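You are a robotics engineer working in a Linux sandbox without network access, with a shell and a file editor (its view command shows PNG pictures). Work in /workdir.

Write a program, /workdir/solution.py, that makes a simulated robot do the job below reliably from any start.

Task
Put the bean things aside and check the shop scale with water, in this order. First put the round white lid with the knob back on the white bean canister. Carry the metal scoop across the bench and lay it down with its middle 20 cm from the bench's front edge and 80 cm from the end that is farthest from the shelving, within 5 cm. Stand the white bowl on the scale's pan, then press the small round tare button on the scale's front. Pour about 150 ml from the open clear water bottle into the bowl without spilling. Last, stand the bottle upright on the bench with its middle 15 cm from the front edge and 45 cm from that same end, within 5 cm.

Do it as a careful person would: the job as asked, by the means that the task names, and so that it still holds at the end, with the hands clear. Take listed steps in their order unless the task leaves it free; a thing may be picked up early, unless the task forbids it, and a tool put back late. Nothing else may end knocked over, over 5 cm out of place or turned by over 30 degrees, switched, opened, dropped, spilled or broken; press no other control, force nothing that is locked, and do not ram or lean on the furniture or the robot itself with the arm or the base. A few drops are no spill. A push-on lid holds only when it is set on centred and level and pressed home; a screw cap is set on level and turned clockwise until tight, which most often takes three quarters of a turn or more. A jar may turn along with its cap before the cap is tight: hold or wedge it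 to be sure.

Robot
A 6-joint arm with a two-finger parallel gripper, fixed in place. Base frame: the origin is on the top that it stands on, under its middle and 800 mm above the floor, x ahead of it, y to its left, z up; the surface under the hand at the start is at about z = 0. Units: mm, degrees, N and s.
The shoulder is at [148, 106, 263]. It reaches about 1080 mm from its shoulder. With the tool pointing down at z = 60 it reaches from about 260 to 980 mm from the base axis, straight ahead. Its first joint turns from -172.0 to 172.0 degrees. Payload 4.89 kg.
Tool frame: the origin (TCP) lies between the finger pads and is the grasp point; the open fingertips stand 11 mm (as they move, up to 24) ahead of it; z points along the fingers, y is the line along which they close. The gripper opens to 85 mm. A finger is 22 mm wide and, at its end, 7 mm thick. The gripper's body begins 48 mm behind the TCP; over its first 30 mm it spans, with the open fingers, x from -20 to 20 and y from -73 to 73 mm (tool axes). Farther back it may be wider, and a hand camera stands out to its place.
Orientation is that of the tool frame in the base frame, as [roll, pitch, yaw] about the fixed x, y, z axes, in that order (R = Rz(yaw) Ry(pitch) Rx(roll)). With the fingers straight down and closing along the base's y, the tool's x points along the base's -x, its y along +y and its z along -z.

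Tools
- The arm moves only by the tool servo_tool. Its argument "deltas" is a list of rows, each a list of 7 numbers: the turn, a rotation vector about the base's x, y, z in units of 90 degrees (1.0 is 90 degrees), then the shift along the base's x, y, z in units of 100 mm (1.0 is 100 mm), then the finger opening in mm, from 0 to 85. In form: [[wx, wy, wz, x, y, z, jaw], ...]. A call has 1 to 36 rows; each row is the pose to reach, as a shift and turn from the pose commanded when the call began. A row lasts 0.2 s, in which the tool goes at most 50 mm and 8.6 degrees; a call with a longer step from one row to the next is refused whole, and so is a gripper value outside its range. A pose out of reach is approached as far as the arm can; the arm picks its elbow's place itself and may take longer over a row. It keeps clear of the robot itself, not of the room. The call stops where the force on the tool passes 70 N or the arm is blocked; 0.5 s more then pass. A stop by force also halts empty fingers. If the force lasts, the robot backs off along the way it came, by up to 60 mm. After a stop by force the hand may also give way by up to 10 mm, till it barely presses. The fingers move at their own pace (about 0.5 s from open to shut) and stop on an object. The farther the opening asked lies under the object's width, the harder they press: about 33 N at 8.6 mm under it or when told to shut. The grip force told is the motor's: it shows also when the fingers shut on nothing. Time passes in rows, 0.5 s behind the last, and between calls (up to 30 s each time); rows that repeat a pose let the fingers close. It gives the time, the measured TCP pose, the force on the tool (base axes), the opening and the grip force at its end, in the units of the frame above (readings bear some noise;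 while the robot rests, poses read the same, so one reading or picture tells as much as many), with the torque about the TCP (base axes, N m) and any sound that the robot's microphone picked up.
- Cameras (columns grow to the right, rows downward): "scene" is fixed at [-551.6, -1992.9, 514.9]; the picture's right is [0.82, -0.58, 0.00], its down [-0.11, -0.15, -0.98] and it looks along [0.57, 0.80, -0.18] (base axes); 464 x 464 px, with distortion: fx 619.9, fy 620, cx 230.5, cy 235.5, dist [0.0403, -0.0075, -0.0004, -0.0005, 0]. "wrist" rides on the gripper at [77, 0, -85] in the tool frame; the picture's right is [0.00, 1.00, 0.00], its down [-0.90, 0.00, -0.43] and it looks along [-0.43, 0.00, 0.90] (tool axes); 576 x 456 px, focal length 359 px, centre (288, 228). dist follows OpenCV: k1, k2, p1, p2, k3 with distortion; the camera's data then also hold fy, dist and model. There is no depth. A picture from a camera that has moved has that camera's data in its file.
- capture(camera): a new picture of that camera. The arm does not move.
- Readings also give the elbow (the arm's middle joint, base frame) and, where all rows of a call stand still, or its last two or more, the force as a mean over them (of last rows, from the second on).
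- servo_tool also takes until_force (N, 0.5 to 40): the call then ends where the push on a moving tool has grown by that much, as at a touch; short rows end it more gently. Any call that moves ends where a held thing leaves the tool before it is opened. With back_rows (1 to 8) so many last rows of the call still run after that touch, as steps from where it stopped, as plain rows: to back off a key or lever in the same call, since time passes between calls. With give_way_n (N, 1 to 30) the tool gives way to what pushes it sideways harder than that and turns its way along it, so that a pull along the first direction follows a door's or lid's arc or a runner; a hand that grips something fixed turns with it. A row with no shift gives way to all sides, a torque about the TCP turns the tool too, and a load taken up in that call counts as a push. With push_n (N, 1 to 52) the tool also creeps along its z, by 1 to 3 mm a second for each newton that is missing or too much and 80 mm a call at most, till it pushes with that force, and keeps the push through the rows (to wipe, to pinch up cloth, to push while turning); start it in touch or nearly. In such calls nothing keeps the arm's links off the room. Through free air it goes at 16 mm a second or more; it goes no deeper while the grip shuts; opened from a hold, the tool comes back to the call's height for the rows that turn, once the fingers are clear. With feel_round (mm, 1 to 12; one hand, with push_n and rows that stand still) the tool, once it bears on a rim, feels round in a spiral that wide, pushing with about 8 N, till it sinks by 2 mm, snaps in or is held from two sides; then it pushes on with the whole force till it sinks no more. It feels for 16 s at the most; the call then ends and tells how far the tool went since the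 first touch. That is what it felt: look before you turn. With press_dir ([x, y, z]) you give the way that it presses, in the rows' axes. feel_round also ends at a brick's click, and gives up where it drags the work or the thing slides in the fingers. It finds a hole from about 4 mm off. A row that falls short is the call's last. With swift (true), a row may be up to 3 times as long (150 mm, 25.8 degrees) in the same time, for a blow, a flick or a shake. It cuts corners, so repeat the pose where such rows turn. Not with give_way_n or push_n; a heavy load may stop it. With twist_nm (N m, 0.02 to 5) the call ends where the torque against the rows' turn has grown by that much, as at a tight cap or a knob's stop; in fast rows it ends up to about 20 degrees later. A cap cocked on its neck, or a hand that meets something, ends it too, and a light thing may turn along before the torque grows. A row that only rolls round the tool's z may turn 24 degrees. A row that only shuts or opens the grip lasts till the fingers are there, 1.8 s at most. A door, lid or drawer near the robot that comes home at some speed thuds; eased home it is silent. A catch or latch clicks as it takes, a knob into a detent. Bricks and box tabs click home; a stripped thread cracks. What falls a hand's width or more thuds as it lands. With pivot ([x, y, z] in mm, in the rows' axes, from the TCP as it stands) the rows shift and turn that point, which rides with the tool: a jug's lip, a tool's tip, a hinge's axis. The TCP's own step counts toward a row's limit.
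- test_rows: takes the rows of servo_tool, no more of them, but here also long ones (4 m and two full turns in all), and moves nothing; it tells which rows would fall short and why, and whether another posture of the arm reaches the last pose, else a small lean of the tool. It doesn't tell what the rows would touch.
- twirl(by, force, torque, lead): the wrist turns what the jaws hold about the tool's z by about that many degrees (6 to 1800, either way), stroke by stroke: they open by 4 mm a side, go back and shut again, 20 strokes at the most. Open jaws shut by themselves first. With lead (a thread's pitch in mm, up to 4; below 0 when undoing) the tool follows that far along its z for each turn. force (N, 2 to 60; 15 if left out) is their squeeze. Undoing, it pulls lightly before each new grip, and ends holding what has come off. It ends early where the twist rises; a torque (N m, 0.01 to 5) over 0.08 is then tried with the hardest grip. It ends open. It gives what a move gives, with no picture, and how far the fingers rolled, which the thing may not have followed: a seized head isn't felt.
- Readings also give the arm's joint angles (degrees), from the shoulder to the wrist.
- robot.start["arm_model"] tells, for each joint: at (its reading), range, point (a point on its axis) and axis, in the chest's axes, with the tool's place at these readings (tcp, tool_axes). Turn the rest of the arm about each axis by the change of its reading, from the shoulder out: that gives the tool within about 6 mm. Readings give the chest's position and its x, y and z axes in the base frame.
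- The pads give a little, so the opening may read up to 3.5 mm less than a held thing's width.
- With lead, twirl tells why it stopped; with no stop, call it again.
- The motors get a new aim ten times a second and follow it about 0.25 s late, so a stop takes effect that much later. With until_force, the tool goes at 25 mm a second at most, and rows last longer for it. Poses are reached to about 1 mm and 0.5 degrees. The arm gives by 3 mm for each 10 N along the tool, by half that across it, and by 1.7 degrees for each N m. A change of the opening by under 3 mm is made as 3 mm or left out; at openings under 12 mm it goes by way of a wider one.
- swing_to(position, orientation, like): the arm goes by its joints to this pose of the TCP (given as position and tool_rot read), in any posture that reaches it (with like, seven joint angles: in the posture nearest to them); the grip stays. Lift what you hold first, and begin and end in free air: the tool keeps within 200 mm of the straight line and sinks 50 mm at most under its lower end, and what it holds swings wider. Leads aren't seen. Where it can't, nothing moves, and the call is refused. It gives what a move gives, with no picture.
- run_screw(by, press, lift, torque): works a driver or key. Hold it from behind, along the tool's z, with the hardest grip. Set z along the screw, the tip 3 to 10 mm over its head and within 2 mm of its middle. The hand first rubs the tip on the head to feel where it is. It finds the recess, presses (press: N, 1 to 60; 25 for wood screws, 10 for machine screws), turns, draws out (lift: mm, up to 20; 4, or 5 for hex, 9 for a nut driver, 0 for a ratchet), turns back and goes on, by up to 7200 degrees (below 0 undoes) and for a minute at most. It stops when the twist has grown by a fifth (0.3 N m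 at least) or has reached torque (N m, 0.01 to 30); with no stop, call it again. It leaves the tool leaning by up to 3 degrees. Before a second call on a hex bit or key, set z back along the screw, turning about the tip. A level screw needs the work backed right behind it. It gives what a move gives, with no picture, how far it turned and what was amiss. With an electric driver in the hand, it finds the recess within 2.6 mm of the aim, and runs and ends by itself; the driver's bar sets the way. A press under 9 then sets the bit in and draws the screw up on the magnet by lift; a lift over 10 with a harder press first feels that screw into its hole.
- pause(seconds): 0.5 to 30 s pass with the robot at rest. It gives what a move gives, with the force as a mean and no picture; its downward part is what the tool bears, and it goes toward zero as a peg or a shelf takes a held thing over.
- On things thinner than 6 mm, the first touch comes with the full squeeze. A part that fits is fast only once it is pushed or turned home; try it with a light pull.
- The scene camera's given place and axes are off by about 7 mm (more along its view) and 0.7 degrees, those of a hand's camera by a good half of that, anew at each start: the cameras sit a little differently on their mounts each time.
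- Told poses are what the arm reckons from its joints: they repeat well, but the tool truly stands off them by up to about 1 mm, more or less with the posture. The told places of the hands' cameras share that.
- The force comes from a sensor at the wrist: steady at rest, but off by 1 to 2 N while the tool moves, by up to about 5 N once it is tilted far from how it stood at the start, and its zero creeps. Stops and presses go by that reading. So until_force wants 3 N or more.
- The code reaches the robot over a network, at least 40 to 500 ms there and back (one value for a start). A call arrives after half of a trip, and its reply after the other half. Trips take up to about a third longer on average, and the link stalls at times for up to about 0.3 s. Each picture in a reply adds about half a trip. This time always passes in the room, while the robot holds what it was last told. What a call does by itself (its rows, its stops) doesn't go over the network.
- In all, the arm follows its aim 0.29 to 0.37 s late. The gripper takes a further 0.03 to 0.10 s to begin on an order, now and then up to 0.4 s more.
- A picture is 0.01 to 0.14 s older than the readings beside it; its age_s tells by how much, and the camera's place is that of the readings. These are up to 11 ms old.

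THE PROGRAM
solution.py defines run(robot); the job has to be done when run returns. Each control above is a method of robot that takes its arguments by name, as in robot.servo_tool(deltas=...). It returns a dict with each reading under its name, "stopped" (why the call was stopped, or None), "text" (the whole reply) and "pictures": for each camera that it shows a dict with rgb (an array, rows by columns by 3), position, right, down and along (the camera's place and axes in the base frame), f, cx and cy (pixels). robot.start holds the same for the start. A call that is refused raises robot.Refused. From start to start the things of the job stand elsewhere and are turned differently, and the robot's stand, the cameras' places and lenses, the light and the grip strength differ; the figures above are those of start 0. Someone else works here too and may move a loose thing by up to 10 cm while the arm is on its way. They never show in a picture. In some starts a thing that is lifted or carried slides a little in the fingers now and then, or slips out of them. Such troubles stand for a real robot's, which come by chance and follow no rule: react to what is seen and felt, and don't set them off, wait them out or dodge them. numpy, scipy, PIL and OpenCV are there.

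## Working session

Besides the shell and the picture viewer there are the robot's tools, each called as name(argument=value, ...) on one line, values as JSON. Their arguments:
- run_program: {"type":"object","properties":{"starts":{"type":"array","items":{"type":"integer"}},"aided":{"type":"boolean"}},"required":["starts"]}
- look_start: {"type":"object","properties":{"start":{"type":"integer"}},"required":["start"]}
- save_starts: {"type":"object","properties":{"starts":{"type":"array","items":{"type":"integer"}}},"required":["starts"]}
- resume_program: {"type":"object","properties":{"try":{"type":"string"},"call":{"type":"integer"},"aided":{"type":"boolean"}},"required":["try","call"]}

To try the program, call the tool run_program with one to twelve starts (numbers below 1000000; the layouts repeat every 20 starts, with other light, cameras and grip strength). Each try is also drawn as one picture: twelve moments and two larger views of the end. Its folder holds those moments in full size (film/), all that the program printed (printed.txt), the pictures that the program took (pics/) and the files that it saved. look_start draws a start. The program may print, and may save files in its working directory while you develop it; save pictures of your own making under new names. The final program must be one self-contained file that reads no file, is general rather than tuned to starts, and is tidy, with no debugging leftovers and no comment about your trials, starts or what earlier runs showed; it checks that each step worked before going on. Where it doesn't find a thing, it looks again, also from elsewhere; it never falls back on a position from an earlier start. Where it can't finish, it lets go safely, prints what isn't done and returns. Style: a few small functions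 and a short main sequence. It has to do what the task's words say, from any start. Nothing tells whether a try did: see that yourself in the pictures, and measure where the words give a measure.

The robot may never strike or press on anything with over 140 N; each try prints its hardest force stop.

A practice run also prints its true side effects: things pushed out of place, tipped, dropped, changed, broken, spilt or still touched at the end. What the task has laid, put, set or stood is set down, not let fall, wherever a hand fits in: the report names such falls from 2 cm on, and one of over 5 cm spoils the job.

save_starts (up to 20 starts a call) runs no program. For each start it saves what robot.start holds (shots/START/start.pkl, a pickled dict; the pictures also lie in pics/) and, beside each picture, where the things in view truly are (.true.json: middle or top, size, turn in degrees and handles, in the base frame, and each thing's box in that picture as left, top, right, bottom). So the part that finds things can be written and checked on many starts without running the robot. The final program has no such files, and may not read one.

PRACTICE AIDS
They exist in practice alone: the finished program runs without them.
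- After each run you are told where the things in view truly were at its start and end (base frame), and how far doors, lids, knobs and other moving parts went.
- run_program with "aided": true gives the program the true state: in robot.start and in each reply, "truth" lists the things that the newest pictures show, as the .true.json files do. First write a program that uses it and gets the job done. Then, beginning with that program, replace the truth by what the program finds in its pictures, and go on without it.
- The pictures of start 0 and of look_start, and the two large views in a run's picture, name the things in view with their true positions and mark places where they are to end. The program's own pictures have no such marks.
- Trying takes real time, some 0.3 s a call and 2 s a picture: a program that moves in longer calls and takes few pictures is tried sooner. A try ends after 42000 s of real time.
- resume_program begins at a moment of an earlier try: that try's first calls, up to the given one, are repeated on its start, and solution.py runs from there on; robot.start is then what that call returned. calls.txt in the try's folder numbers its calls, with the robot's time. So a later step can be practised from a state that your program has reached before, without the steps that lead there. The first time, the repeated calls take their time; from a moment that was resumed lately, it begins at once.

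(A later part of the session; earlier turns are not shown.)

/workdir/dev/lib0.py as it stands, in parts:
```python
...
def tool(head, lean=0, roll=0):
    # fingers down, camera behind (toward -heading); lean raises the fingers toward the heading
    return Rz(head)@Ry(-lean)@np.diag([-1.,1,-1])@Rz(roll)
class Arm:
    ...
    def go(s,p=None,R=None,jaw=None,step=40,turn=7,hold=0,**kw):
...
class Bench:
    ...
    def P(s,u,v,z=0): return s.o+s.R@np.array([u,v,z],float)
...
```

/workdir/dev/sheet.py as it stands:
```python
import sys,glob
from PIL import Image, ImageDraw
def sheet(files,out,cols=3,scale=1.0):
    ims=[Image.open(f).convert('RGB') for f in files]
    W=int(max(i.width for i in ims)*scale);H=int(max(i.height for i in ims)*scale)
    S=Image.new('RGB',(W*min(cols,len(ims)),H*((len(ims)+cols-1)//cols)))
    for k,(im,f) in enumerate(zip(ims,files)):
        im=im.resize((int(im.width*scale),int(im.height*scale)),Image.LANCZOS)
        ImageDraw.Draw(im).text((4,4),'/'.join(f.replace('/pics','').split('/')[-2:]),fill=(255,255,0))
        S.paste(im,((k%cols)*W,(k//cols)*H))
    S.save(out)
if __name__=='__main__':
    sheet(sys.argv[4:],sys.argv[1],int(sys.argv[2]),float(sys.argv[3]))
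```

View /workdir/dev/s.png

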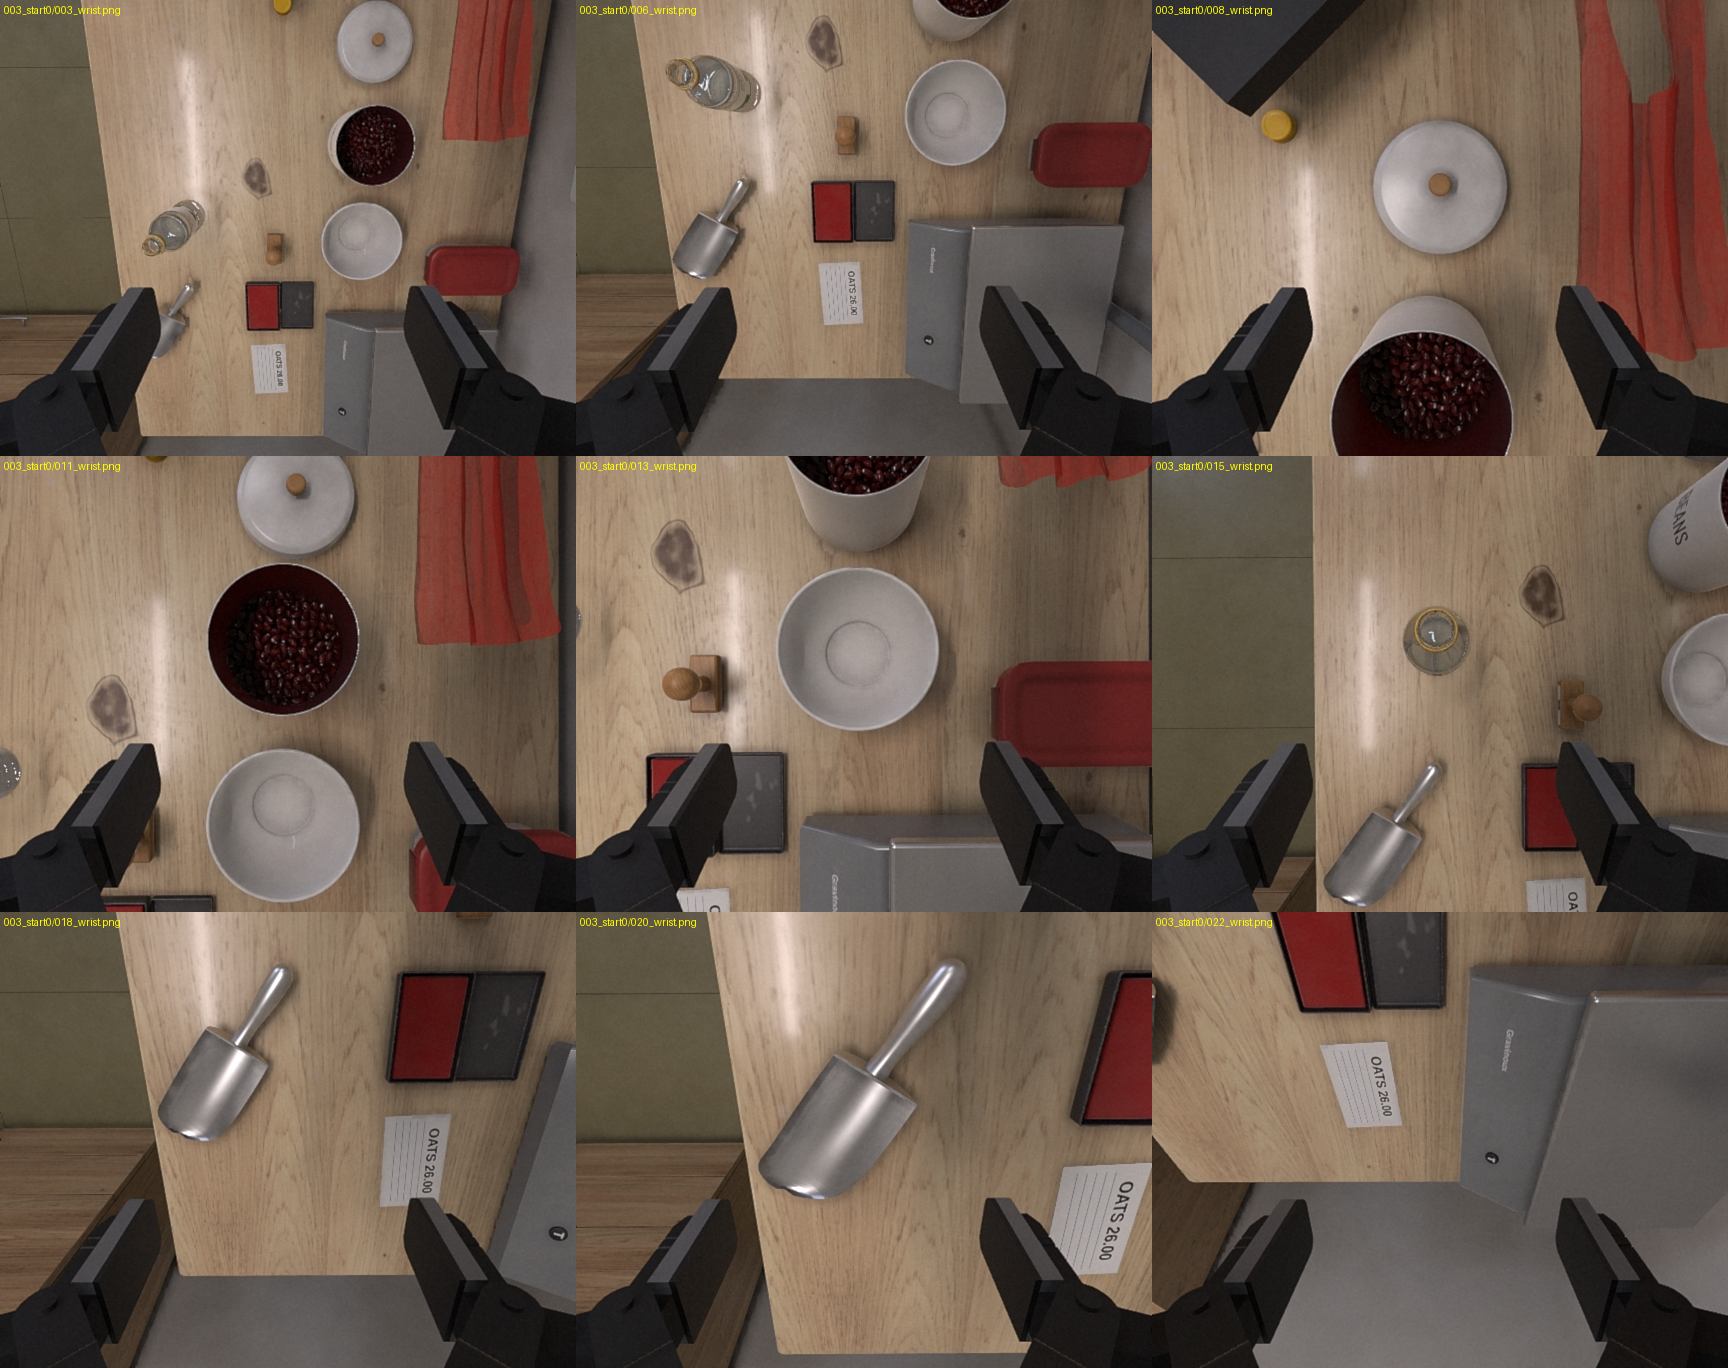

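```bash
cd /workdir
cat > dev/e2.py <<'E'
def run(robot):
    tr=robot.start['truth']
    a=Arm(robot); B=Bench(tr)
    def shot(u,v,z,head=0,lean=0,roll=0):
        r=a.go(B.P(u,v,z),tool(B.yaw+head,lean,roll)); print((u,v,z,head,lean,roll),r['joint angles'],[ (k,v) for k,v in r.items() if 'reach' in k])
        return robot.capture(camera='wrist')
    a.go(B.P(100,-150,350))
    r=robot.test_rows(deltas=[[0,0,0,0,0,1,85],[0,0,0,3,-3,0,85],[0,0,0,9,-9,0,85]]); print(r)
    r=robot.test_rows(deltas=[[0,0,0,0,0,1,85]]); print(r)
    shot(150,-100,350,120,50)
    shot(100,-100,400,150,70)
    shot(60,-150,300,60,30)
    shot(60,-150,160,0,55)
    shot(100,-200,140,-10,62)
    shot(60,-150,300,60,30)
    shot(-20,-70,120,100,50)
    shot(-45,10,70,105,45)
    shot(0,-100,250,60,40)
    shot(150,-60,250,45,50)
    shot(200,-50,130,50,55)
    shot(200,-50,350,20,30)
    shot(480,100,380,50,60)
    for i in range(12): print(robot.pause(seconds=3)['mean force'], robot.pause(seconds=10)['mean force'])
E
cat dev/lib0.py dev/e2.py > solution.py
```

```text
(no output)
```

run_program(starts=[0], aided=true)

```text
start 0: the program ran to its end; ended at 202 s after 53 calls; force stops 0; side effects: none; picture: runs/004_start0/film.png
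truly, at the start (base frame, mm): bean canister middle [410.0, -274.0, 60.0], turned -51.0 degrees; flour scoop middle [389.0, -814.0, 21.0], turned 100.0 degrees; packing bench top top [267.0, -256.0, 0.0], turned -45.0 degrees; cereal bowl middle [533.0, -399.0, 34.0], turned 41.0 degrees; shop scale pan top [859.0, -526.0, 105.0], turned -45.0 degrees; shop scale tare button middle [786.0, -685.0, 64.0], slid to -0.0 (shut 0.0, open 2.0); water bottle middle [270.0, -608.0, 107.0], turned 47.0 degrees; price checker switch middle [595.0, -144.0, 284.0], turned to -7.0 degrees (shut -7.0, open 7.0); lid middle [728.0, -290.0, 59.0], turned 45.0 degrees; lid middle [299.0, -143.0, 22.0], turned -45.0 degrees; plastic bag middle [432.0, 7.0, 12.0], its own corners [[510.0, -166.0, 20.0], [614.0, -46.0, 24.0], [315.0, 189.0, 11.0], [232.0, 103.0, 18.0]], 68% lying open
truly, at the end (base frame, mm): bean canister middle [410.0, -274.0, 60.0], turned -51.0 degrees; flour scoop middle [389.0, -814.0, 21.0], turned 100.0 degrees; packing bench top top [267.0, -256.0, 0.0], turned -45.0 degrees; cereal bowl middle [533.0, -399.0, 34.0], turned 41.0 degrees; shop scale pan top [859.0, -526.0, 105.0], turned -45.0 degrees; shop scale tare button middle [786.0, -685.0, 64.0], slid to -0.0 (shut 0.0, open 2.0); water bottle middle [270.0, -608.0, 107.0], turned 47.0 degrees; price card middle [633.0, -753.0, 1.0], turned -42.0 degrees; shop scale middle [845.0, -541.0, 210.0], turned -45.0 degrees; ink pad middle [537.0, -622.0, 8.0], turned -45.0 degrees; rubber stamp middle [439.0, -537.0, 39.0], turned -45.0 degrees
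truly, parts that move: shop scale tare button slides from 0 (shut) to 2 (open) mm: -0 at the start, -0 to -0 on the way, -0 at the end; price checker switch turns from -7 (shut) to 7 (open) degrees: -7 at the start, -7 to -7 on the way, -7 at the end; right packing bench drawer slides from 0 (shut) to 620 (open) mm: 0 at the start, 0 to 0 on the way, 0 at the end
], 'handles': [[439.0, -537.0, 61.0]]}, {'name': 'lid', 'centre': [142.0, -212.0, 7.0], 'size': [32.0, 32.0, 13.0], 'yaw': -45.0, 'tilt': 0, 'foot_top_z': [0.0, 13.0]}, {'name': 'lid', 'centre': [299.0, -143.0, 22.0], 'size': [132.0, 132.0, 44.0], 'yaw': -45.0, 'tilt': 0, 'foot_top_z': [0.0, 44.0], 'handles': [[299.0, -143.0, 39.0]]}], 'pictures': {}}
(150, -100, 350, 120, 50, 0) [-84.4, 24.4, 0.0, 75.8, 52.1, 74.6, -166.4] []
(100, -100, 400, 150, 70, 0) [-80.3, 31.3, 0.0, 65.2, 33.5, 86.8, -175.3] [('out of reach, approached as far as the arm can', 'row 5 (row 5: joint 6 at its end (1 is at the shoulder); short by 13.0 mm and 7.0 degrees)')]
(60, -150, 300, 60, 30, 0) [-101.1, -8.2, 0.0, 124.7, 113.5, 65.8, -107.9] []
(60, -150, 160, 0, 55, 0) [-108.0, 28.8, 0.0, 158.6, 222.1, 53.8, -40.5] []
(100, -200, 140, -10, 62, 0) [-103.9, 44.0, 0.0, 148.8, 241.0, 58.6, -23.3] []
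(60, -150, 300, 60, 30, 0) [-105.9, 34.6, 0.0, 150.4, 226.7, 54.7, -34.7] [('out of reach, approached as far as the arm can', "row 2 (row 2: the arm would meet the robot's body; short by 12.0 mm and 5.0 degrees)")]
(-20, -70, 120, 100, 50, 0) [-105.9, 34.6, 0.0, 150.4, 226.7, 54.8, -34.7] [('out of reach, approached as far as the arm can', "row 1 (row 1: the arm would meet the robot's body; short by 30.0 mm and 6.0 degrees)")]
(-45, 10, 70, 105, 45, 0) [-104.5, 50.6, 0.0, 155.3, 249.4, 53.9, -37.5] [('out of reach, approached as far as the arm can', "row 3 (row 3: the arm would meet the robot's body; short by 31.0 mm and 2.0 degrees)")]
(0, -100, 250, 60, 40, 0) [-81.5, 13.6, 0.0, 135.3, 203.0, 110.2, 3.1] []
(150, -60, 250, 45, 50, 0) [-65.7, 25.3, 0.0, 108.9, 173.9, 126.3, 35.3] []
(200, -50, 130, 50, 55, 0) [-65.5, 40.8, 0.0, 106.0, 189.0, 119.6, 34.6] []
(200, -50, 350, 20, 30, 0) [-58.9, 32.8, 0.0, 85.3, 131.7, 145.9, 58.7] [('out of reach, approached as far as the arm can', "row 5 (row 5: the arm would meet the robot's body; short by 24.0 mm and 4.0 degrees)")]
(480, 100, 380, 50, 60, 0) [-51.6, 53.9, 0.0, 46.1, 143.4, 116.5, 47.0] []
[0.23, 0.35, 0.36] [0.29, 0.39, 0.37]
[0.33, 0.42, 0.38] [0.38, 0.43, 0.33]
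[0.33, 0.47, 0.32] [0.27, 0.45, 0.34]
[0.21, 0.45, 0.32] [0.2, 0.48, 0.3]
[0.16, 0.54, 0.23] [0.17, 0.51, 0.17]
[0.17, 0.57, 0.16] [0.18, 0.53, 0.21]
[0.14, 0.48, 0.34] [0.17, 0.51, 0.41]
[0.24, 0.5, 0.46] [0.22, 0.54, 0.48]
[0.16, 0.56, 0.53] [0.13, 0.54, 0.48]
[0.08, 0.54, 0.38] [-0.01, 0.53, 0.42]
[-0.04, 0.58, 0.49] [-0.04, 0.62, 0.47]
[-0.03, 0.64, 0.4] [-0.1, 0.64, 0.41]
```

```bash
cd /workdir; head -2 runs/004_start0/printed.txt | cut -c1-1100; python3 dev/sheet.py dev/s.png 3 1 $(ls runs/004_start0/pics/*wrist.png | sed -n '2p;3p;5p;6p;10p;12p;13p;14p') runs/004_start0/film/05*.png
```

```text
{'stopped': None, 'text': 'would fall short: row 2, 3 (row 2: joint 3 at its end (1 is at the shoulder); short by 13.0 mm and 0.0 degrees; no clear posture reaches the last pose from here)', 'would fall short': 'row 2, 3 (row 2: joint 3 at its end (1 is at the shoulder); short by 13.0 mm and 0.0 degrees; no clear posture reaches the last pose from here)', 'truth': [{'name': 'bean canister', 'centre': [410.0, -274.0, 60.0], 'size': [126.0, 126.0, 120.0], 'yaw': -51.0, 'tilt': 0, 'foot_top_z': [0.0, 120.0]}, {'name': 'flour scoop', 'centre': [389.0, -814.0, 21.0], 'size': [219.0, 75.0, 41.0], 'yaw': 100.0, 'tilt': 0, 'foot_top_z': [0.0, 41.0], 'handles': [[376.0, -750.0, 25.0]]}, {'name': 'packing bench top', 'top': [267.0, -256.0, 0.0], 'size': [1584.0, 799.0], 'yaw': -45.0}, {'name': 'cereal bowl', 'centre': [533.0, -399.0, 34.0], 'size': [150.0, 148.0, 68.0], 'yaw': 41.0, 'tilt': 0, 'foot_top_z': [0.0, 68.0]}, {'name': 'shop scale pan', 'top': [859.0, -526.0, 105.0], 'size': [296.0, 220.0], 'yaw': -45.0}, {'name': 'shop scale tare button', 'centre': [786.0, -685.0, 64.0], 'handles':
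{'stopped': None, 'text': 'every row is in reach', 'every row is in reach': '', 'truth': [{'name': 'bean canister', 'centre': [410.0, -274.0, 60.0], 'size': [126.0, 126.0, 120.0], 'yaw': -51.0, 'tilt': 0, 'foot_top_z': [0.0, 120.0]}, {'name': 'flour scoop', 'centre': [389.0, -814.0, 21.0], 'size': [219.0, 75.0, 41.0], 'yaw': 100.0, 'tilt': 0, 'foot_top_z': [0.0, 41.0], 'handles': [[376.0, -750.0, 25.0]]}, {'name': 'packing bench top', 'top': [267.0, -256.0, 0.0], 'size': [1584.0, 799.0], 'yaw': -45.0}, {'name': 'cereal bowl', 'centre': [533.0, -399.0, 34.0], 'size': [150.0, 148.0, 68.0], 'yaw': 41.0, 'tilt': 0, 'foot_top_z': [0.0, 68.0]}, {'name': 'shop scale pan', 'top': [859.0, -526.0, 105.0], 'size': [296.0, 220.0], 'yaw': -45.0}, {'name': 'shop scale tare button', 'centre': [786.0, -685.0, 64.0], 'handles': [[786.0, -685.0, 66.0]], 'moves': 'slides', 'axis': [0.36, 0.36, -0.86], 'now': -0.0, 'shut_open': [0.0, 2.0]}, {'name': 'water bottle', 'centre': [270.0, -608.0, 107.0], 'size': [64.0, 64.0, 213.0], 'yaw': 47.0, 'tilt': 0, 'foot_top_z': [0.0, 213.0]}, {'name': 'rubber stamp',
```

View /workdir/dev/s.png

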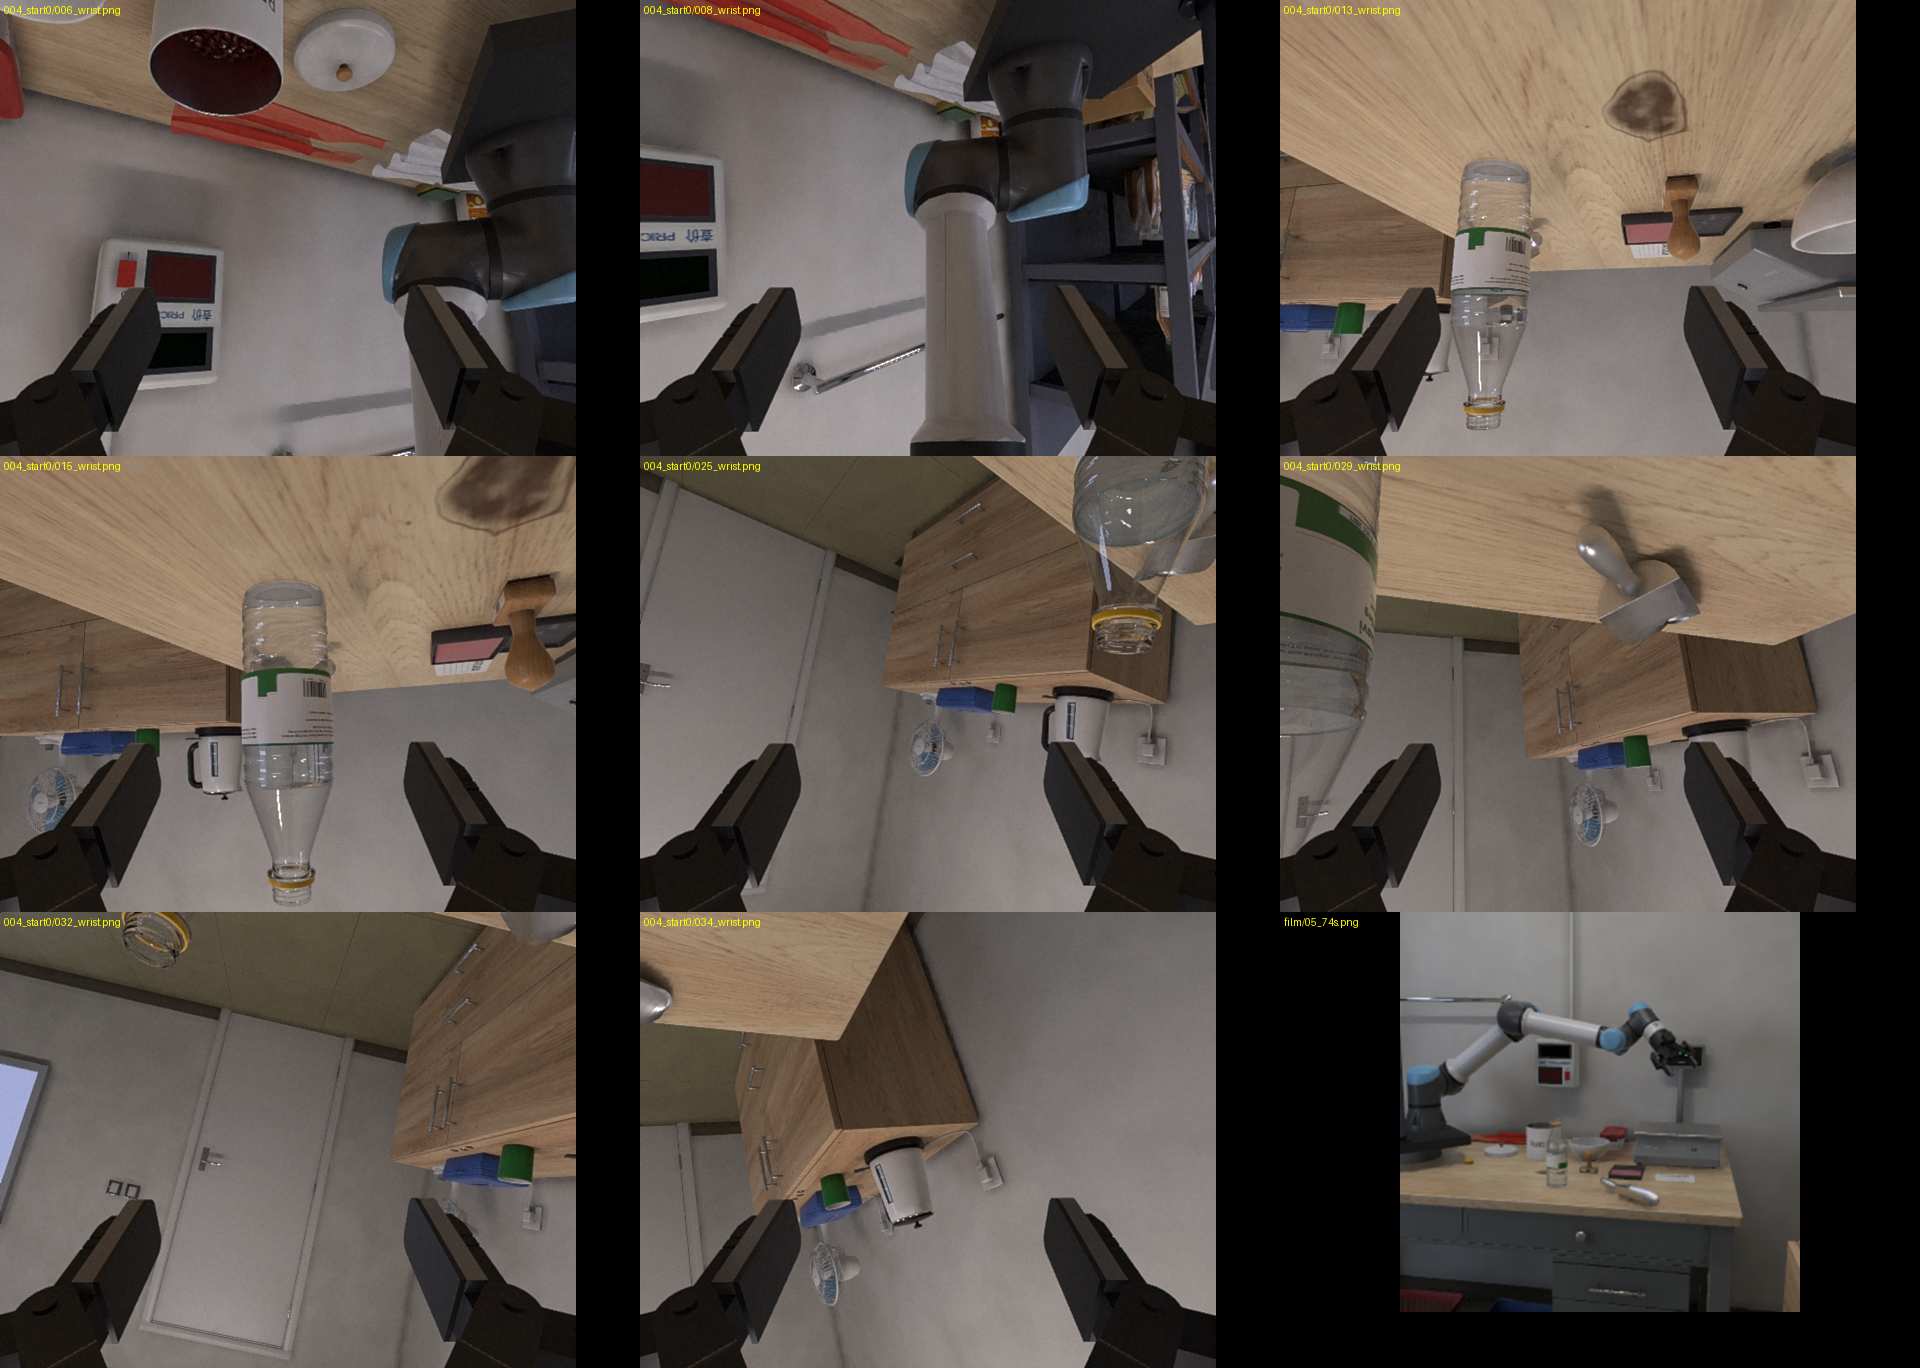

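```bash
cd /workdir
cat > dev/viz.py <<'E'
import numpy as np, cv2, json
from PIL import Image
def load(f):
    d=json.load(open(f.replace('.png','.json'))); d={k:(np.array(v) if isinstance(v,list) else v) for k,v in d.items()}
    d['rgb']=np.array(Image.open(f).convert('RGB')); return d
def proj(c,P):
    d=np.asarray(P,float)-c['position']; z=d@c['along']; x=d@c['right']/z; y=d@c['down']/z
    if 'dist' in c:
        r2=x*x+y*y; k=1+c['dist'][0]*r2+c['dist'][1]*r2*r2; x=x*k;y=y*k
    return np.stack([c['f']*x+c['cx'],c.get('fy',c['f'])*y+c['cy']],-1)
def side(c,xy,w,h,s=3,z0=-10,ex=None):
    d=np.array([*xy,0.])-c['position']; d[2]=0; d/=np.linalg.norm(d); ex=np.array([d[1],-d[0],0]) if ex is None else ex
    a,b=np.meshgrid(np.arange(-w,w,1/s),np.arange(h,z0,-1/s))
    uv=proj(c,np.array([*xy,0])+a[...,None]*ex+b[...,None]*np.array([0,0,1.])).astype(np.float32)
    im=cv2.remap(c['rgb'],uv[...,0],uv[...,1],cv2.INTER_CUBIC); im=np.clip(im*1.3,0,255).astype(np.uint8)
    for z in range(0,h,10):
        y=int((h-z)*s); cv2.line(im,(0,y),(12,y),(255,255,0)); 
        if z%20==0: cv2.putText(im,str(z),(14,y+4),0,.35,(255,255,0))
    for x in range(-(w//10)*10,w,10): cv2.line(im,(int((x+w)*s),0),(int((x+w)*s),16 if x==0 else 8),(255,255,0))
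    return im
E
python3 - <<'E'
import sys; sys.path.insert(0,'dev')
from viz import *
ims=[side(load('runs/004_start0/pics/015_wrist.png'),(270,-608),55,230),side(load('runs/004_start0/pics/013_wrist.png'),(270,-608),55,230)]
b=[side(load('shots/12/pics/000_scene.png'),(334,-108),90,60),side(load('shots/12/pics/000_scene.png'),(629,-375),90,90),side(load('shots/11/pics/000_scene.png'),(313,160),90,60)]
c=[side(load('shots/12/pics/000_scene.png'),(366,-724),130,60),side(load('shots/4/pics/000_scene.png'),(660,157),130,90),side(load('shots/15/pics/000_scene.png'),(462,-902),130,60)]
ims+= [np.vstack(b),np.vstack(c)]
Image.fromarray(np.hstack(ims)).save('dev/s.png')
E
```

```text
(no output)
```

View /workdir/dev/s.png

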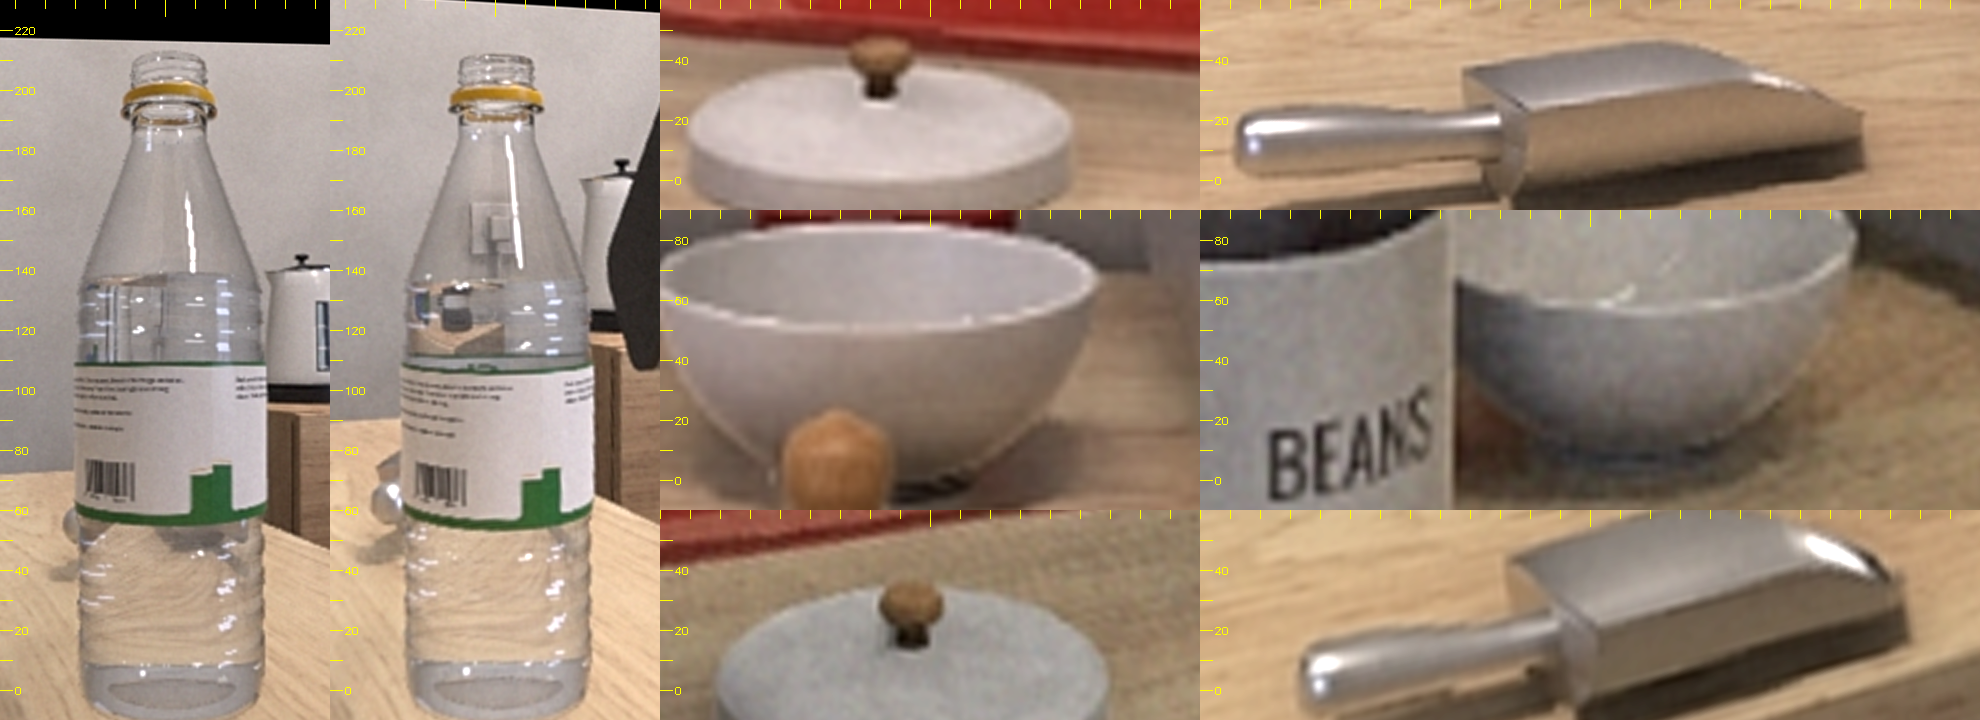

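```bash
cd /workdir
cat > dev/kin.py <<'E'
import numpy as np
from scipy.spatial.transform import Rotation as Rot
def Rz(a): return Rot.from_euler('z',a,degrees=True).as_matrix()
def Ry(a): return Rot.from_euler('y',a,degrees=True).as_matrix()
def tool(head, lean=0, roll=0): return Rz(head)@Ry(-lean)@np.diag([-1.,1,-1])@Rz(roll)
HUB=np.array([60.,0,263]); UP=np.array([0,0,1.])
def ik(p,R):
    w=p-242.1*R[:,2]-HUB
    r=np.hypot(*w[:2])
    if r<134: return None
    q1=np.arctan2(w[1],w[0])-np.arcsin(133.3/r)
    e=np.array([np.cos(q1),np.sin(q1),0]); n=np.array([-e[1],e[0],0])
    link=np.cross(R[:,2],n); s=np.linalg.norm(link); link/=s
    w1=w-133.3*n-99.7*link
    d=np.linalg.norm(w1)
    if d>817: return None
    q3=np.arccos(np.clip((d*d-425**2-392.2**2)/(2*425*392.2),-1,1))
    q2=np.arctan2(w1@e,w1[2])-np.arctan2(392.2*np.sin(q3),425+392.2*np.cos(q3))
    q4=q2+q3+np.arctan2(link[2],link@e)
    q5=np.arctan2(s,R[:,2]@n)
    q6=np.arctan2(link@R[:,1],-link@R[:,0])
    elbow=HUB+425*(np.sin(q2)*e+np.cos(q2)*UP)
    return np.degrees([q1,q2,q3,q4,q5,q6]),dict(w=w+HUB,w1=w1+HUB,elbow=elbow,n=n,link=link,d=d)
def spheres(p,R,k,jaw=64):
    S=[]
    def cap(a,b,r,m=6): S.extend((a+(b-a)*t,r) for t in np.linspace(0,1,m))
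    n=k['n']
    cap(HUB+138*n,k['elbow']+138*n,58); cap(k['elbow']+170*n,k['elbow']-20*n,60,4); cap(k['elbow']+7*n,k['w1']+7*n,44,10)
    cap(k['w1']-15*n,k['w1']+133*n,44,4); cap(k['w1']+133*n-15*k['link'],k['w'],44,4); cap(k['w']-15*R[:,2],p-100*R[:,2],42,5)
    for y in(-1,1):
        cap(p+R@[0,y*(jaw/2+6),8],p+R@[0,y*(jaw/2+10),-30],12,3); cap(p+R@[0,y*(jaw/2+14),-45],p+R@[0,y*35,-85],19,3)
    S.append((p+R@[82,0,-95],28))
    return S
E
cat > dev/pourplan.py <<'E'
import sys; sys.path.insert(0,'dev')
from kin import *
for p,r,q in [([663.8,-582.9,251.9],[179.9,30,164.8],[-59.1,40.3,74.4,137.3,69.6,-39.8]),([337.0,-397.4,599.6],[-179.8,-9.9,135.0],[-69,7.5,56.9,55.4,94.2,-23.7]),([382.6,-808.2,181.5],[179.8,0,135.1],[-77.2,60.8,36.1,96.8,89.8,-32.2])]:
    print(ik(np.array(p),Rot.from_euler('xyz',r,degrees=True).as_matrix())[0].round(1),q)
BASES=[(-369,-7,-45),(-369,-57,-45),(-370,-57,0),(-320,-57,45),(-320,-108,-45)]
BOX={'bench':([-800,-400,-50],[800,400,0]),'wall':([-800,395,0],[1500,500,2000]),'scale':([455,110,0],[765,380,105]),'front':([455,30,0],[765,110,80]),'disp':([520,330,350],[700,395,450]),'pole':([590,345,0],[630,395,350]),'check':([40,310,220],[220,395,440]),'food':([300,215,0],[400,390,68]),'stamp':([290,-95,0],[350,-60,78]),'can':([0,-70,0],[240,220,150])}
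def clear(S,bowl):
    best=(1e9,'')
    for c,r in S:
        for n,(lo,hi) in BOX.items():
            d=np.linalg.norm(np.maximum(0,np.maximum(np.array(lo)-c,c-np.array(hi))))-r
            best=min(best,(d,n))
        rr=np.hypot(*(c[:2]-bowl[:2])); d=np.hypot(max(rr-75,0),max(c[2]-173,0))-r
        best=min(best,(d,'bowl'))
    return best
def pose(bowl,e,delta,al,th,gz):
    T=Rot.from_rotvec(al*np.array([-np.sin(np.radians(e)),np.cos(np.radians(e)),0]),degrees=True).as_matrix()
    E=Rz(e)[:,0]
    lip=bowl-20*E+[0,0,np.interp(al,[50,60,75,85,95],[262,245,222,208,200])]
    return lip-T@(12*E+[0,0,212-gz]),T@tool(e-delta,90-th)
if __name__=='__main__':
  bowl=np.array([600,220,0.])
  for th in(25,35):
   print('theta',th)
   for e in range(-30,151,15):
    out=[]
    for delta in(-90,-60,-30,0,30,45,60,75,90,105,120):
        worst=(1e9,''); dmax=0; vis=1e9; ok=True
        for u,v,yaw in BASES:
            Rb=Rz(yaw); o=np.array([u,v,0.])
            for al in(50,65,80,92):
                p,R=pose(bowl,e,delta,al,th,105)
                k=ik(Rb@(p-o),Rb@R)
                if k is None or abs(k[0][5])>170 or not 15<k[0][4]<165: ok=False;break
                S=[(Rb.T@c+o,r) for c,r in spheres(Rb@(p-o),Rb@R,k[1])]
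                worst=min(worst,clear(S,bowl)); dmax=max(dmax,k[1]['d'])
                if al==50:
                  for cam in [(-750,-1043,505),(-487,-824,473),(-274,-988,386),(285,-1090,351),(699,-986,451)]:
                    D=np.array([610,355,400.]); t=D-cam; t/=np.linalg.norm(t)
                    vis=min(vis,min(np.linalg.norm(np.cross(c-D,t))-r for c,r in S))
            if not ok:break
        if ok: out.append(f'{delta}:{worst[0]:.0f}{worst[1][:3]}/d{dmax:.0f}/v{vis:.0f}')
    print(e,*out)
E
python3 dev/pourplan.py; fc-list | head; find / -name "*.ttf" 2>/dev/null | head
```

```text
[-59.   40.3  74.3 137.2  69.7 -39.7] [-59.1, 40.3, 74.4, 137.3, 69.6, -39.8]
[-68.9   7.6  56.9  55.4  94.2 -23.6] [-69, 7.5, 56.9, 55.4, 94.2, -23.7]
[-77.1  60.8  35.9  96.7  89.8 -32.2] [-77.2, 60.8, 36.1, 96.8, 89.8, -32.2]
theta 25
-30 -60:3bow/d711/v-16 -30:15bow/d778/v-22
-15 -60:3bow/d779/v-37 -30:15bow/d809/v-43
0
15
30
45 30:-5dis/d797/v-28 45:1dis/d771/v10 60:0wal/d752/v47
60 30:15bow/d769/v-40 45:7bow/d735/v-5 60:2che/d718/v34 75:-25che/d737/v67
75 30:15bow/d755/v-40 45:7bow/d721/v-27 60:3bow/d709/v13 75:-1bow/d724/v46 90:-17sca/d763/v56 105:-44can/d815/v84
90 30:15bow/d752/v-39 45:7bow/d718/v-40 60:3bow/d705/v-11 75:-1bow/d713/v21 90:-12bow/d742/v33 105:-41fro/d787/v53
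105 30:15bow/d768/v-43 45:7bow/d726/v-37 60:3bow/d710/v-28 75:-1bow/d716/v0 90:-12bow/d742/v8 105:-32fro/d785/v27
120 30:15bow/d813/v-33 45:7bow/d767/v-38 60:3bow/d735/v-32 75:-1bow/d734/v-16 90:-12bow/d760/v-16 105:-44fro/d803/v10
135 45:7bow/d813/v-38 60:3bow/d778/v-32 75:-1bow/d766/v-37 90:-24fro/d795/v-22
150 75:-1bow/d807/v-19
theta 35
-30 -60:4bow/d769/v-37
-15
0
15
30
45 60:-26che/d807/v19
60 30:-8dis/d805/v-41 45:-4dis/d771/v-17 60:-15che/d748/v19
75 30:6che/d779/v-39 45:5che/d747/v-39 60:-8che/d736/v8 75:-15che/d757/v42 90:-35sca/d805/v65
90 30:15che/d769/v-43 45:9bow/d740/v-43 60:4bow/d731/v-8 75:-2bow/d744/v22 90:-26sca/d775/v46
105 30:16bow/d773/v-39 45:9bow/d741/v-35 60:4bow/d730/v-25 75:-2bow/d737/v3 90:-8bow/d763/v25 105:-44fro/d803/v33
120 30:16bow/d808/v-39 45:9bow/d766/v-37 60:4bow/d737/v-36 75:-2bow/d744/v-9 90:-13sca/d768/v2 105:-44fro/d806/v12
135 45:9bow/d803/v-38 60:4bow/d770/v-35 75:-2bow/d764/v-17 90:-25fro/d789/v-19
150 60:4bow/d809/v-31 75:-2bow/d796/v-31
```

```bash
cd /workdir; cat > dev/lib1.py <<'E'
import cv2, pickle, json
def unit(v): return np.asarray(v,float)/np.linalg.norm(v)
def turn(v): return Rot.from_rotvec(v,degrees=True).as_matrix()
def azim(v): return np.degrees(np.arctan2(v[1],v[0]))
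SKIP=('pictures','text','truth','arm_model','chest position','chest axes','elbow',"joints allow a turn about the tool's z of",'joint angles','tool_rot')
def brief(r): return ' '.join(f'{k}={v}' for k,v in r.items() if k not in SKIP and v is not None)
class Arm:
    def __init__(s,robot):
        s.r=robot; s.jaw=85.; s.take(robot.start)
    def take(s,r):
        s.last=r; s.p=np.array(r['position'],float); s.R=Rot.from_euler('xyz',r['tool_rot'],degrees=True).as_matrix(); return r
    def follow(s,poses,**kw):
        p0,R0=s.p,s.R
        for k in range(0,len(poses),36):
            rows=[[*map(float,Rot.from_matrix(Q@R0.T).as_rotvec(degrees=True)/90),*map(float,(P-p0)/100),float(s.jaw)] for P,Q in poses[k:k+36]]
            r=s.take(s.r.servo_tool(deltas=rows,**kw))
            if any('out of reach' in x for x in r): raise RuntimeError(brief(r))
            if r['stopped']: break
            p0,R0=poses[k:k+36][-1]
        return r
    def go(s,p=None,R=None,jaw=None,step=45,hold=0,**kw):
        p=s.p if p is None else np.array(p,float); R=s.R if R is None else R
        if jaw is not None: s.jaw=jaw
        rv=Rot.from_matrix(R@s.R.T).as_rotvec(degrees=True)
        n=max(1,int(np.ceil(1.5*max(np.linalg.norm(p-s.p)/step,np.linalg.norm(rv)/8))))
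        t=np.arange(1,n+1)/n; t=list(t*t*(3-2*t))+[1]*hold
        return s.follow([(s.p+x*(p-s.p),turn(rv*x)@s.R) for x in t],**kw)
    def grip(s,jaw):
        s.jaw=jaw; return s.follow([(s.p,s.R)]*2)
    def weigh(s,t=1.): return s.take(s.r.pause(seconds=t))['mean force']
class Bench:
    def __init__(s,truth):
        pan=[t for t in truth if t['name']=='shop scale pan'][0]
        s.yaw=pan['yaw']; s.R=Rz(s.yaw); s.o=np.array([*pan['top'][:2],0])-s.R@np.array([610,228,0])
    def P(s,u,v,z=0): return s.o+s.R@np.array([u,v,z],float)
    def inv(s,p): return s.R.T@(np.array(p,float)-s.o)
def thing(truth,name,size=None):
    for t in truth:
        if t['name']==name and (size is None or abs(t['size'][0]-size)<8): return t
def at(p,z): return np.array([p[0],p[1],z],float)
E
cat > dev/e3.py <<'E'
def run(robot):
    a=Arm(robot); B=Bench(robot.start['truth']); H=B.yaw
    def say(n,r): print(n,brief(r))
    def look(n=None,size=None):
        tr=robot.capture(camera='wrist')['truth']
        if n: print('   ',thing(tr,n,size))
        return tr
    a.go(B.P(100,-50,400)); a.go(B.P(100,-50,550),tool(H,-10)); tr=look()
    lid=thing(tr,'lid',132)['centre']; can=thing(tr,'bean canister')['centre']; bowl=thing(tr,'cereal bowl')['centre']; sc=thing(tr,'flour scoop'); bot=thing(tr,'water bottle')['centre']
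    a.go(at(lid,250),tool(H),jaw=50); look('lid',132); print(a.weigh())
    say('down',a.go(at(lid,51),step=30)); say('grip',a.grip(0)); look()
    say('lift',a.go(at(lid,230),step=30)); print(a.weigh()); look('lid',132)
    a.go(at(can,230)+Rz(H)@[50,0,0]); look('lid',132); a.go(at(can,190)); look('lid',132)
    say('touch',a.go(at(can,140),until_force=5,step=10)); look('lid',132)
    for i in range(7): say('push',a.go(a.p-[0,0,2.5]))
    look('lid',132)
    say('open',a.grip(50)); a.go(at(can,300)); look('lid',132)
    # scoop
    h=np.array(sc['handles'][0]); c=np.array(sc['centre']); d=unit(at(h-c,0)); g=at(c,25)+45*d
    hd=azim(d); hd=hd if np.cos(np.radians(hd-H))>0 else hd+180
    a.go(at(g,300),tool(hd)); look('flour scoop'); a.go(at(g,100),jaw=45); print(a.weigh())
    say('down',a.go(at(g,32),step=20)); say('grip',a.grip(0)); look()
    say('lift',a.go(at(g,300),step=30)); print(a.weigh()); look('flour scoop')
    Q=Rz(H-hd); goal=B.P(0,-205)+Q@at(g-c,0)
    a.go(at(goal,300),Q@a.R); a.go(at(goal,60)); look('flour scoop')
    say('touch',a.go(at(goal,15),until_force=4,step=10)); say('open',a.grip(45)); a.go(at(goal,300)); look('flour scoop')
    # bowl
    e=Rz(H)[:,0]; R=tool(H,18,90); rim=at(bowl,68)-73*e; g=rim-4*R[:,2]
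    a.go(at(g,300),R); look('cereal bowl'); a.go(g-70*R[:,2],jaw=40); print(a.weigh())
    say('down',a.go(g,step=20)); say('grip',a.grip(0)); look('cereal bowl')
    say('lift',a.go(g+[0,0,140],step=30)); print(a.weigh()); look('cereal bowl')
    goal=g+at(B.P(600,220)-at(bowl,0),105)
    a.go(goal+[0,0,35],step=30); look('cereal bowl')
    say('touch',a.go(goal-[0,0,15],until_force=4,step=10)); say('open',a.grip(40)); a.go(a.p-70*R[:,2]); look('cereal bowl'); robot.capture(camera='scene')
    a.go(B.P(480,50,380),tool(H+50,60),jaw=85); look()
    # button
    b=B.P(671,64,66); n=B.R@[0,-.51,.86]; z=unit(B.R@[.55,.35,-.78]); x=unit(np.cross(z,n)); R=np.column_stack([x,np.cross(z,x),z])
    if abs(ik(b-24*z,R)[0][5])>100: R=R@Rz(180)
    print(ik(b-24*z,R)[0])
    edge=7*unit(-n+(n@z)*z)
    g=b-24*z-edge
    a.go(g+150*n,R,jaw=0); look('shop scale tare button'); a.go(g+20*n); look()
    say('touch',a.go(g-10*n,until_force=3,step=5)); print((a.p-g)@n); look('shop scale tare button')
    for i in range(4): say('push',a.go(a.p-1.5*n)); print(thing(a.last['truth'],'shop scale tare button')['now'])
    a.go(g+150*n); a.go(B.P(480,50,380),tool(H+50,60),jaw=85); look()
E
cat dev/kin.py dev/lib1.py dev/e3.py > solution.py
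```

```text
(no output)
```

run_program(starts=[0], aided=true)

```text
start 0: the program crashed; ended at 5 s after 3 calls; force stops 0; side effects: none; picture: runs/005_start0/film.png
truly, at the start (base frame, mm): bean canister middle [410.0, -274.0, 60.0], turned -51.0 degrees; flour scoop middle [389.0, -814.0, 21.0], turned 100.0 degrees; packing bench top top [267.0, -256.0, 0.0], turned -45.0 degrees; cereal bowl middle [533.0, -399.0, 34.0], turned 41.0 degrees; shop scale pan top [859.0, -526.0, 105.0], turned -45.0 degrees; shop scale tare button middle [786.0, -685.0, 64.0], slid to -0.0 (shut 0.0, open 2.0); water bottle middle [270.0, -608.0, 107.0], turned 47.0 degrees; price checker switch middle [595.0, -144.0, 284.0], turned to -7.0 degrees (shut -7.0, open 7.0); lid middle [728.0, -290.0, 59.0], turned 45.0 degrees; lid middle [299.0, -143.0, 22.0], turned -45.0 degrees; plastic bag middle [432.0, 7.0, 12.0], its own corners [[510.0, -166.0, 20.0], [614.0, -46.0, 24.0], [315.0, 189.0, 11.0], [232.0, 103.0, 18.0]], 68% lying open
truly, at the end (base frame, mm): bean canister middle [410.0, -274.0, 60.0], turned -51.0 degrees; flour scoop middle [389.0, -814.0, 21.0], turned 100.0 degrees; packing bench top top [267.0, -256.0, 0.0], turned -45.0 degrees; cereal bowl middle [533.0, -399.0, 34.0], turned 41.0 degrees; shop scale pan top [859.0, -526.0, 105.0], turned -45.0 degrees; shop scale tare button middle [786.0, -685.0, 64.0], slid to -0.0 (shut 0.0, open 2.0); water bottle middle [270.0, -608.0, 107.0], turned 47.0 degrees
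truly, parts that move: shop scale tare button slides from 0 (shut) to 2 (open) mm: -0 at the start, -0 to -0 on the way, -0 at the end; price checker switch turns from -7 (shut) to 7 (open) degrees: -7 at the start, -7 to -7 on the way, -7 at the end
Traceback (most recent call last):
  File "solution.py", line 82, in run
    lid=thing(tr,'lid',132)['centre']; can=thing(tr,'bean canister')['centre']; bowl=thing(tr,'cereal bowl')['centre']; sc=thing(tr,'flour scoop'); bot=thing(tr,'water bottle')['centre']
        ~~~~~~~~~~~~~~~~~~~^^^^^^^^^^
TypeError: 'NoneType' object is not subscriptable
```

```bash
cd /workdir; sed -i "s/tool(H,-10)); tr=look()/tool(H,-10)); tr=look()+robot.start['truth']/" dev/e3.py; cat dev/kin.py dev/lib1.py dev/e3.py > solution.py
```

```text
(no output)
```

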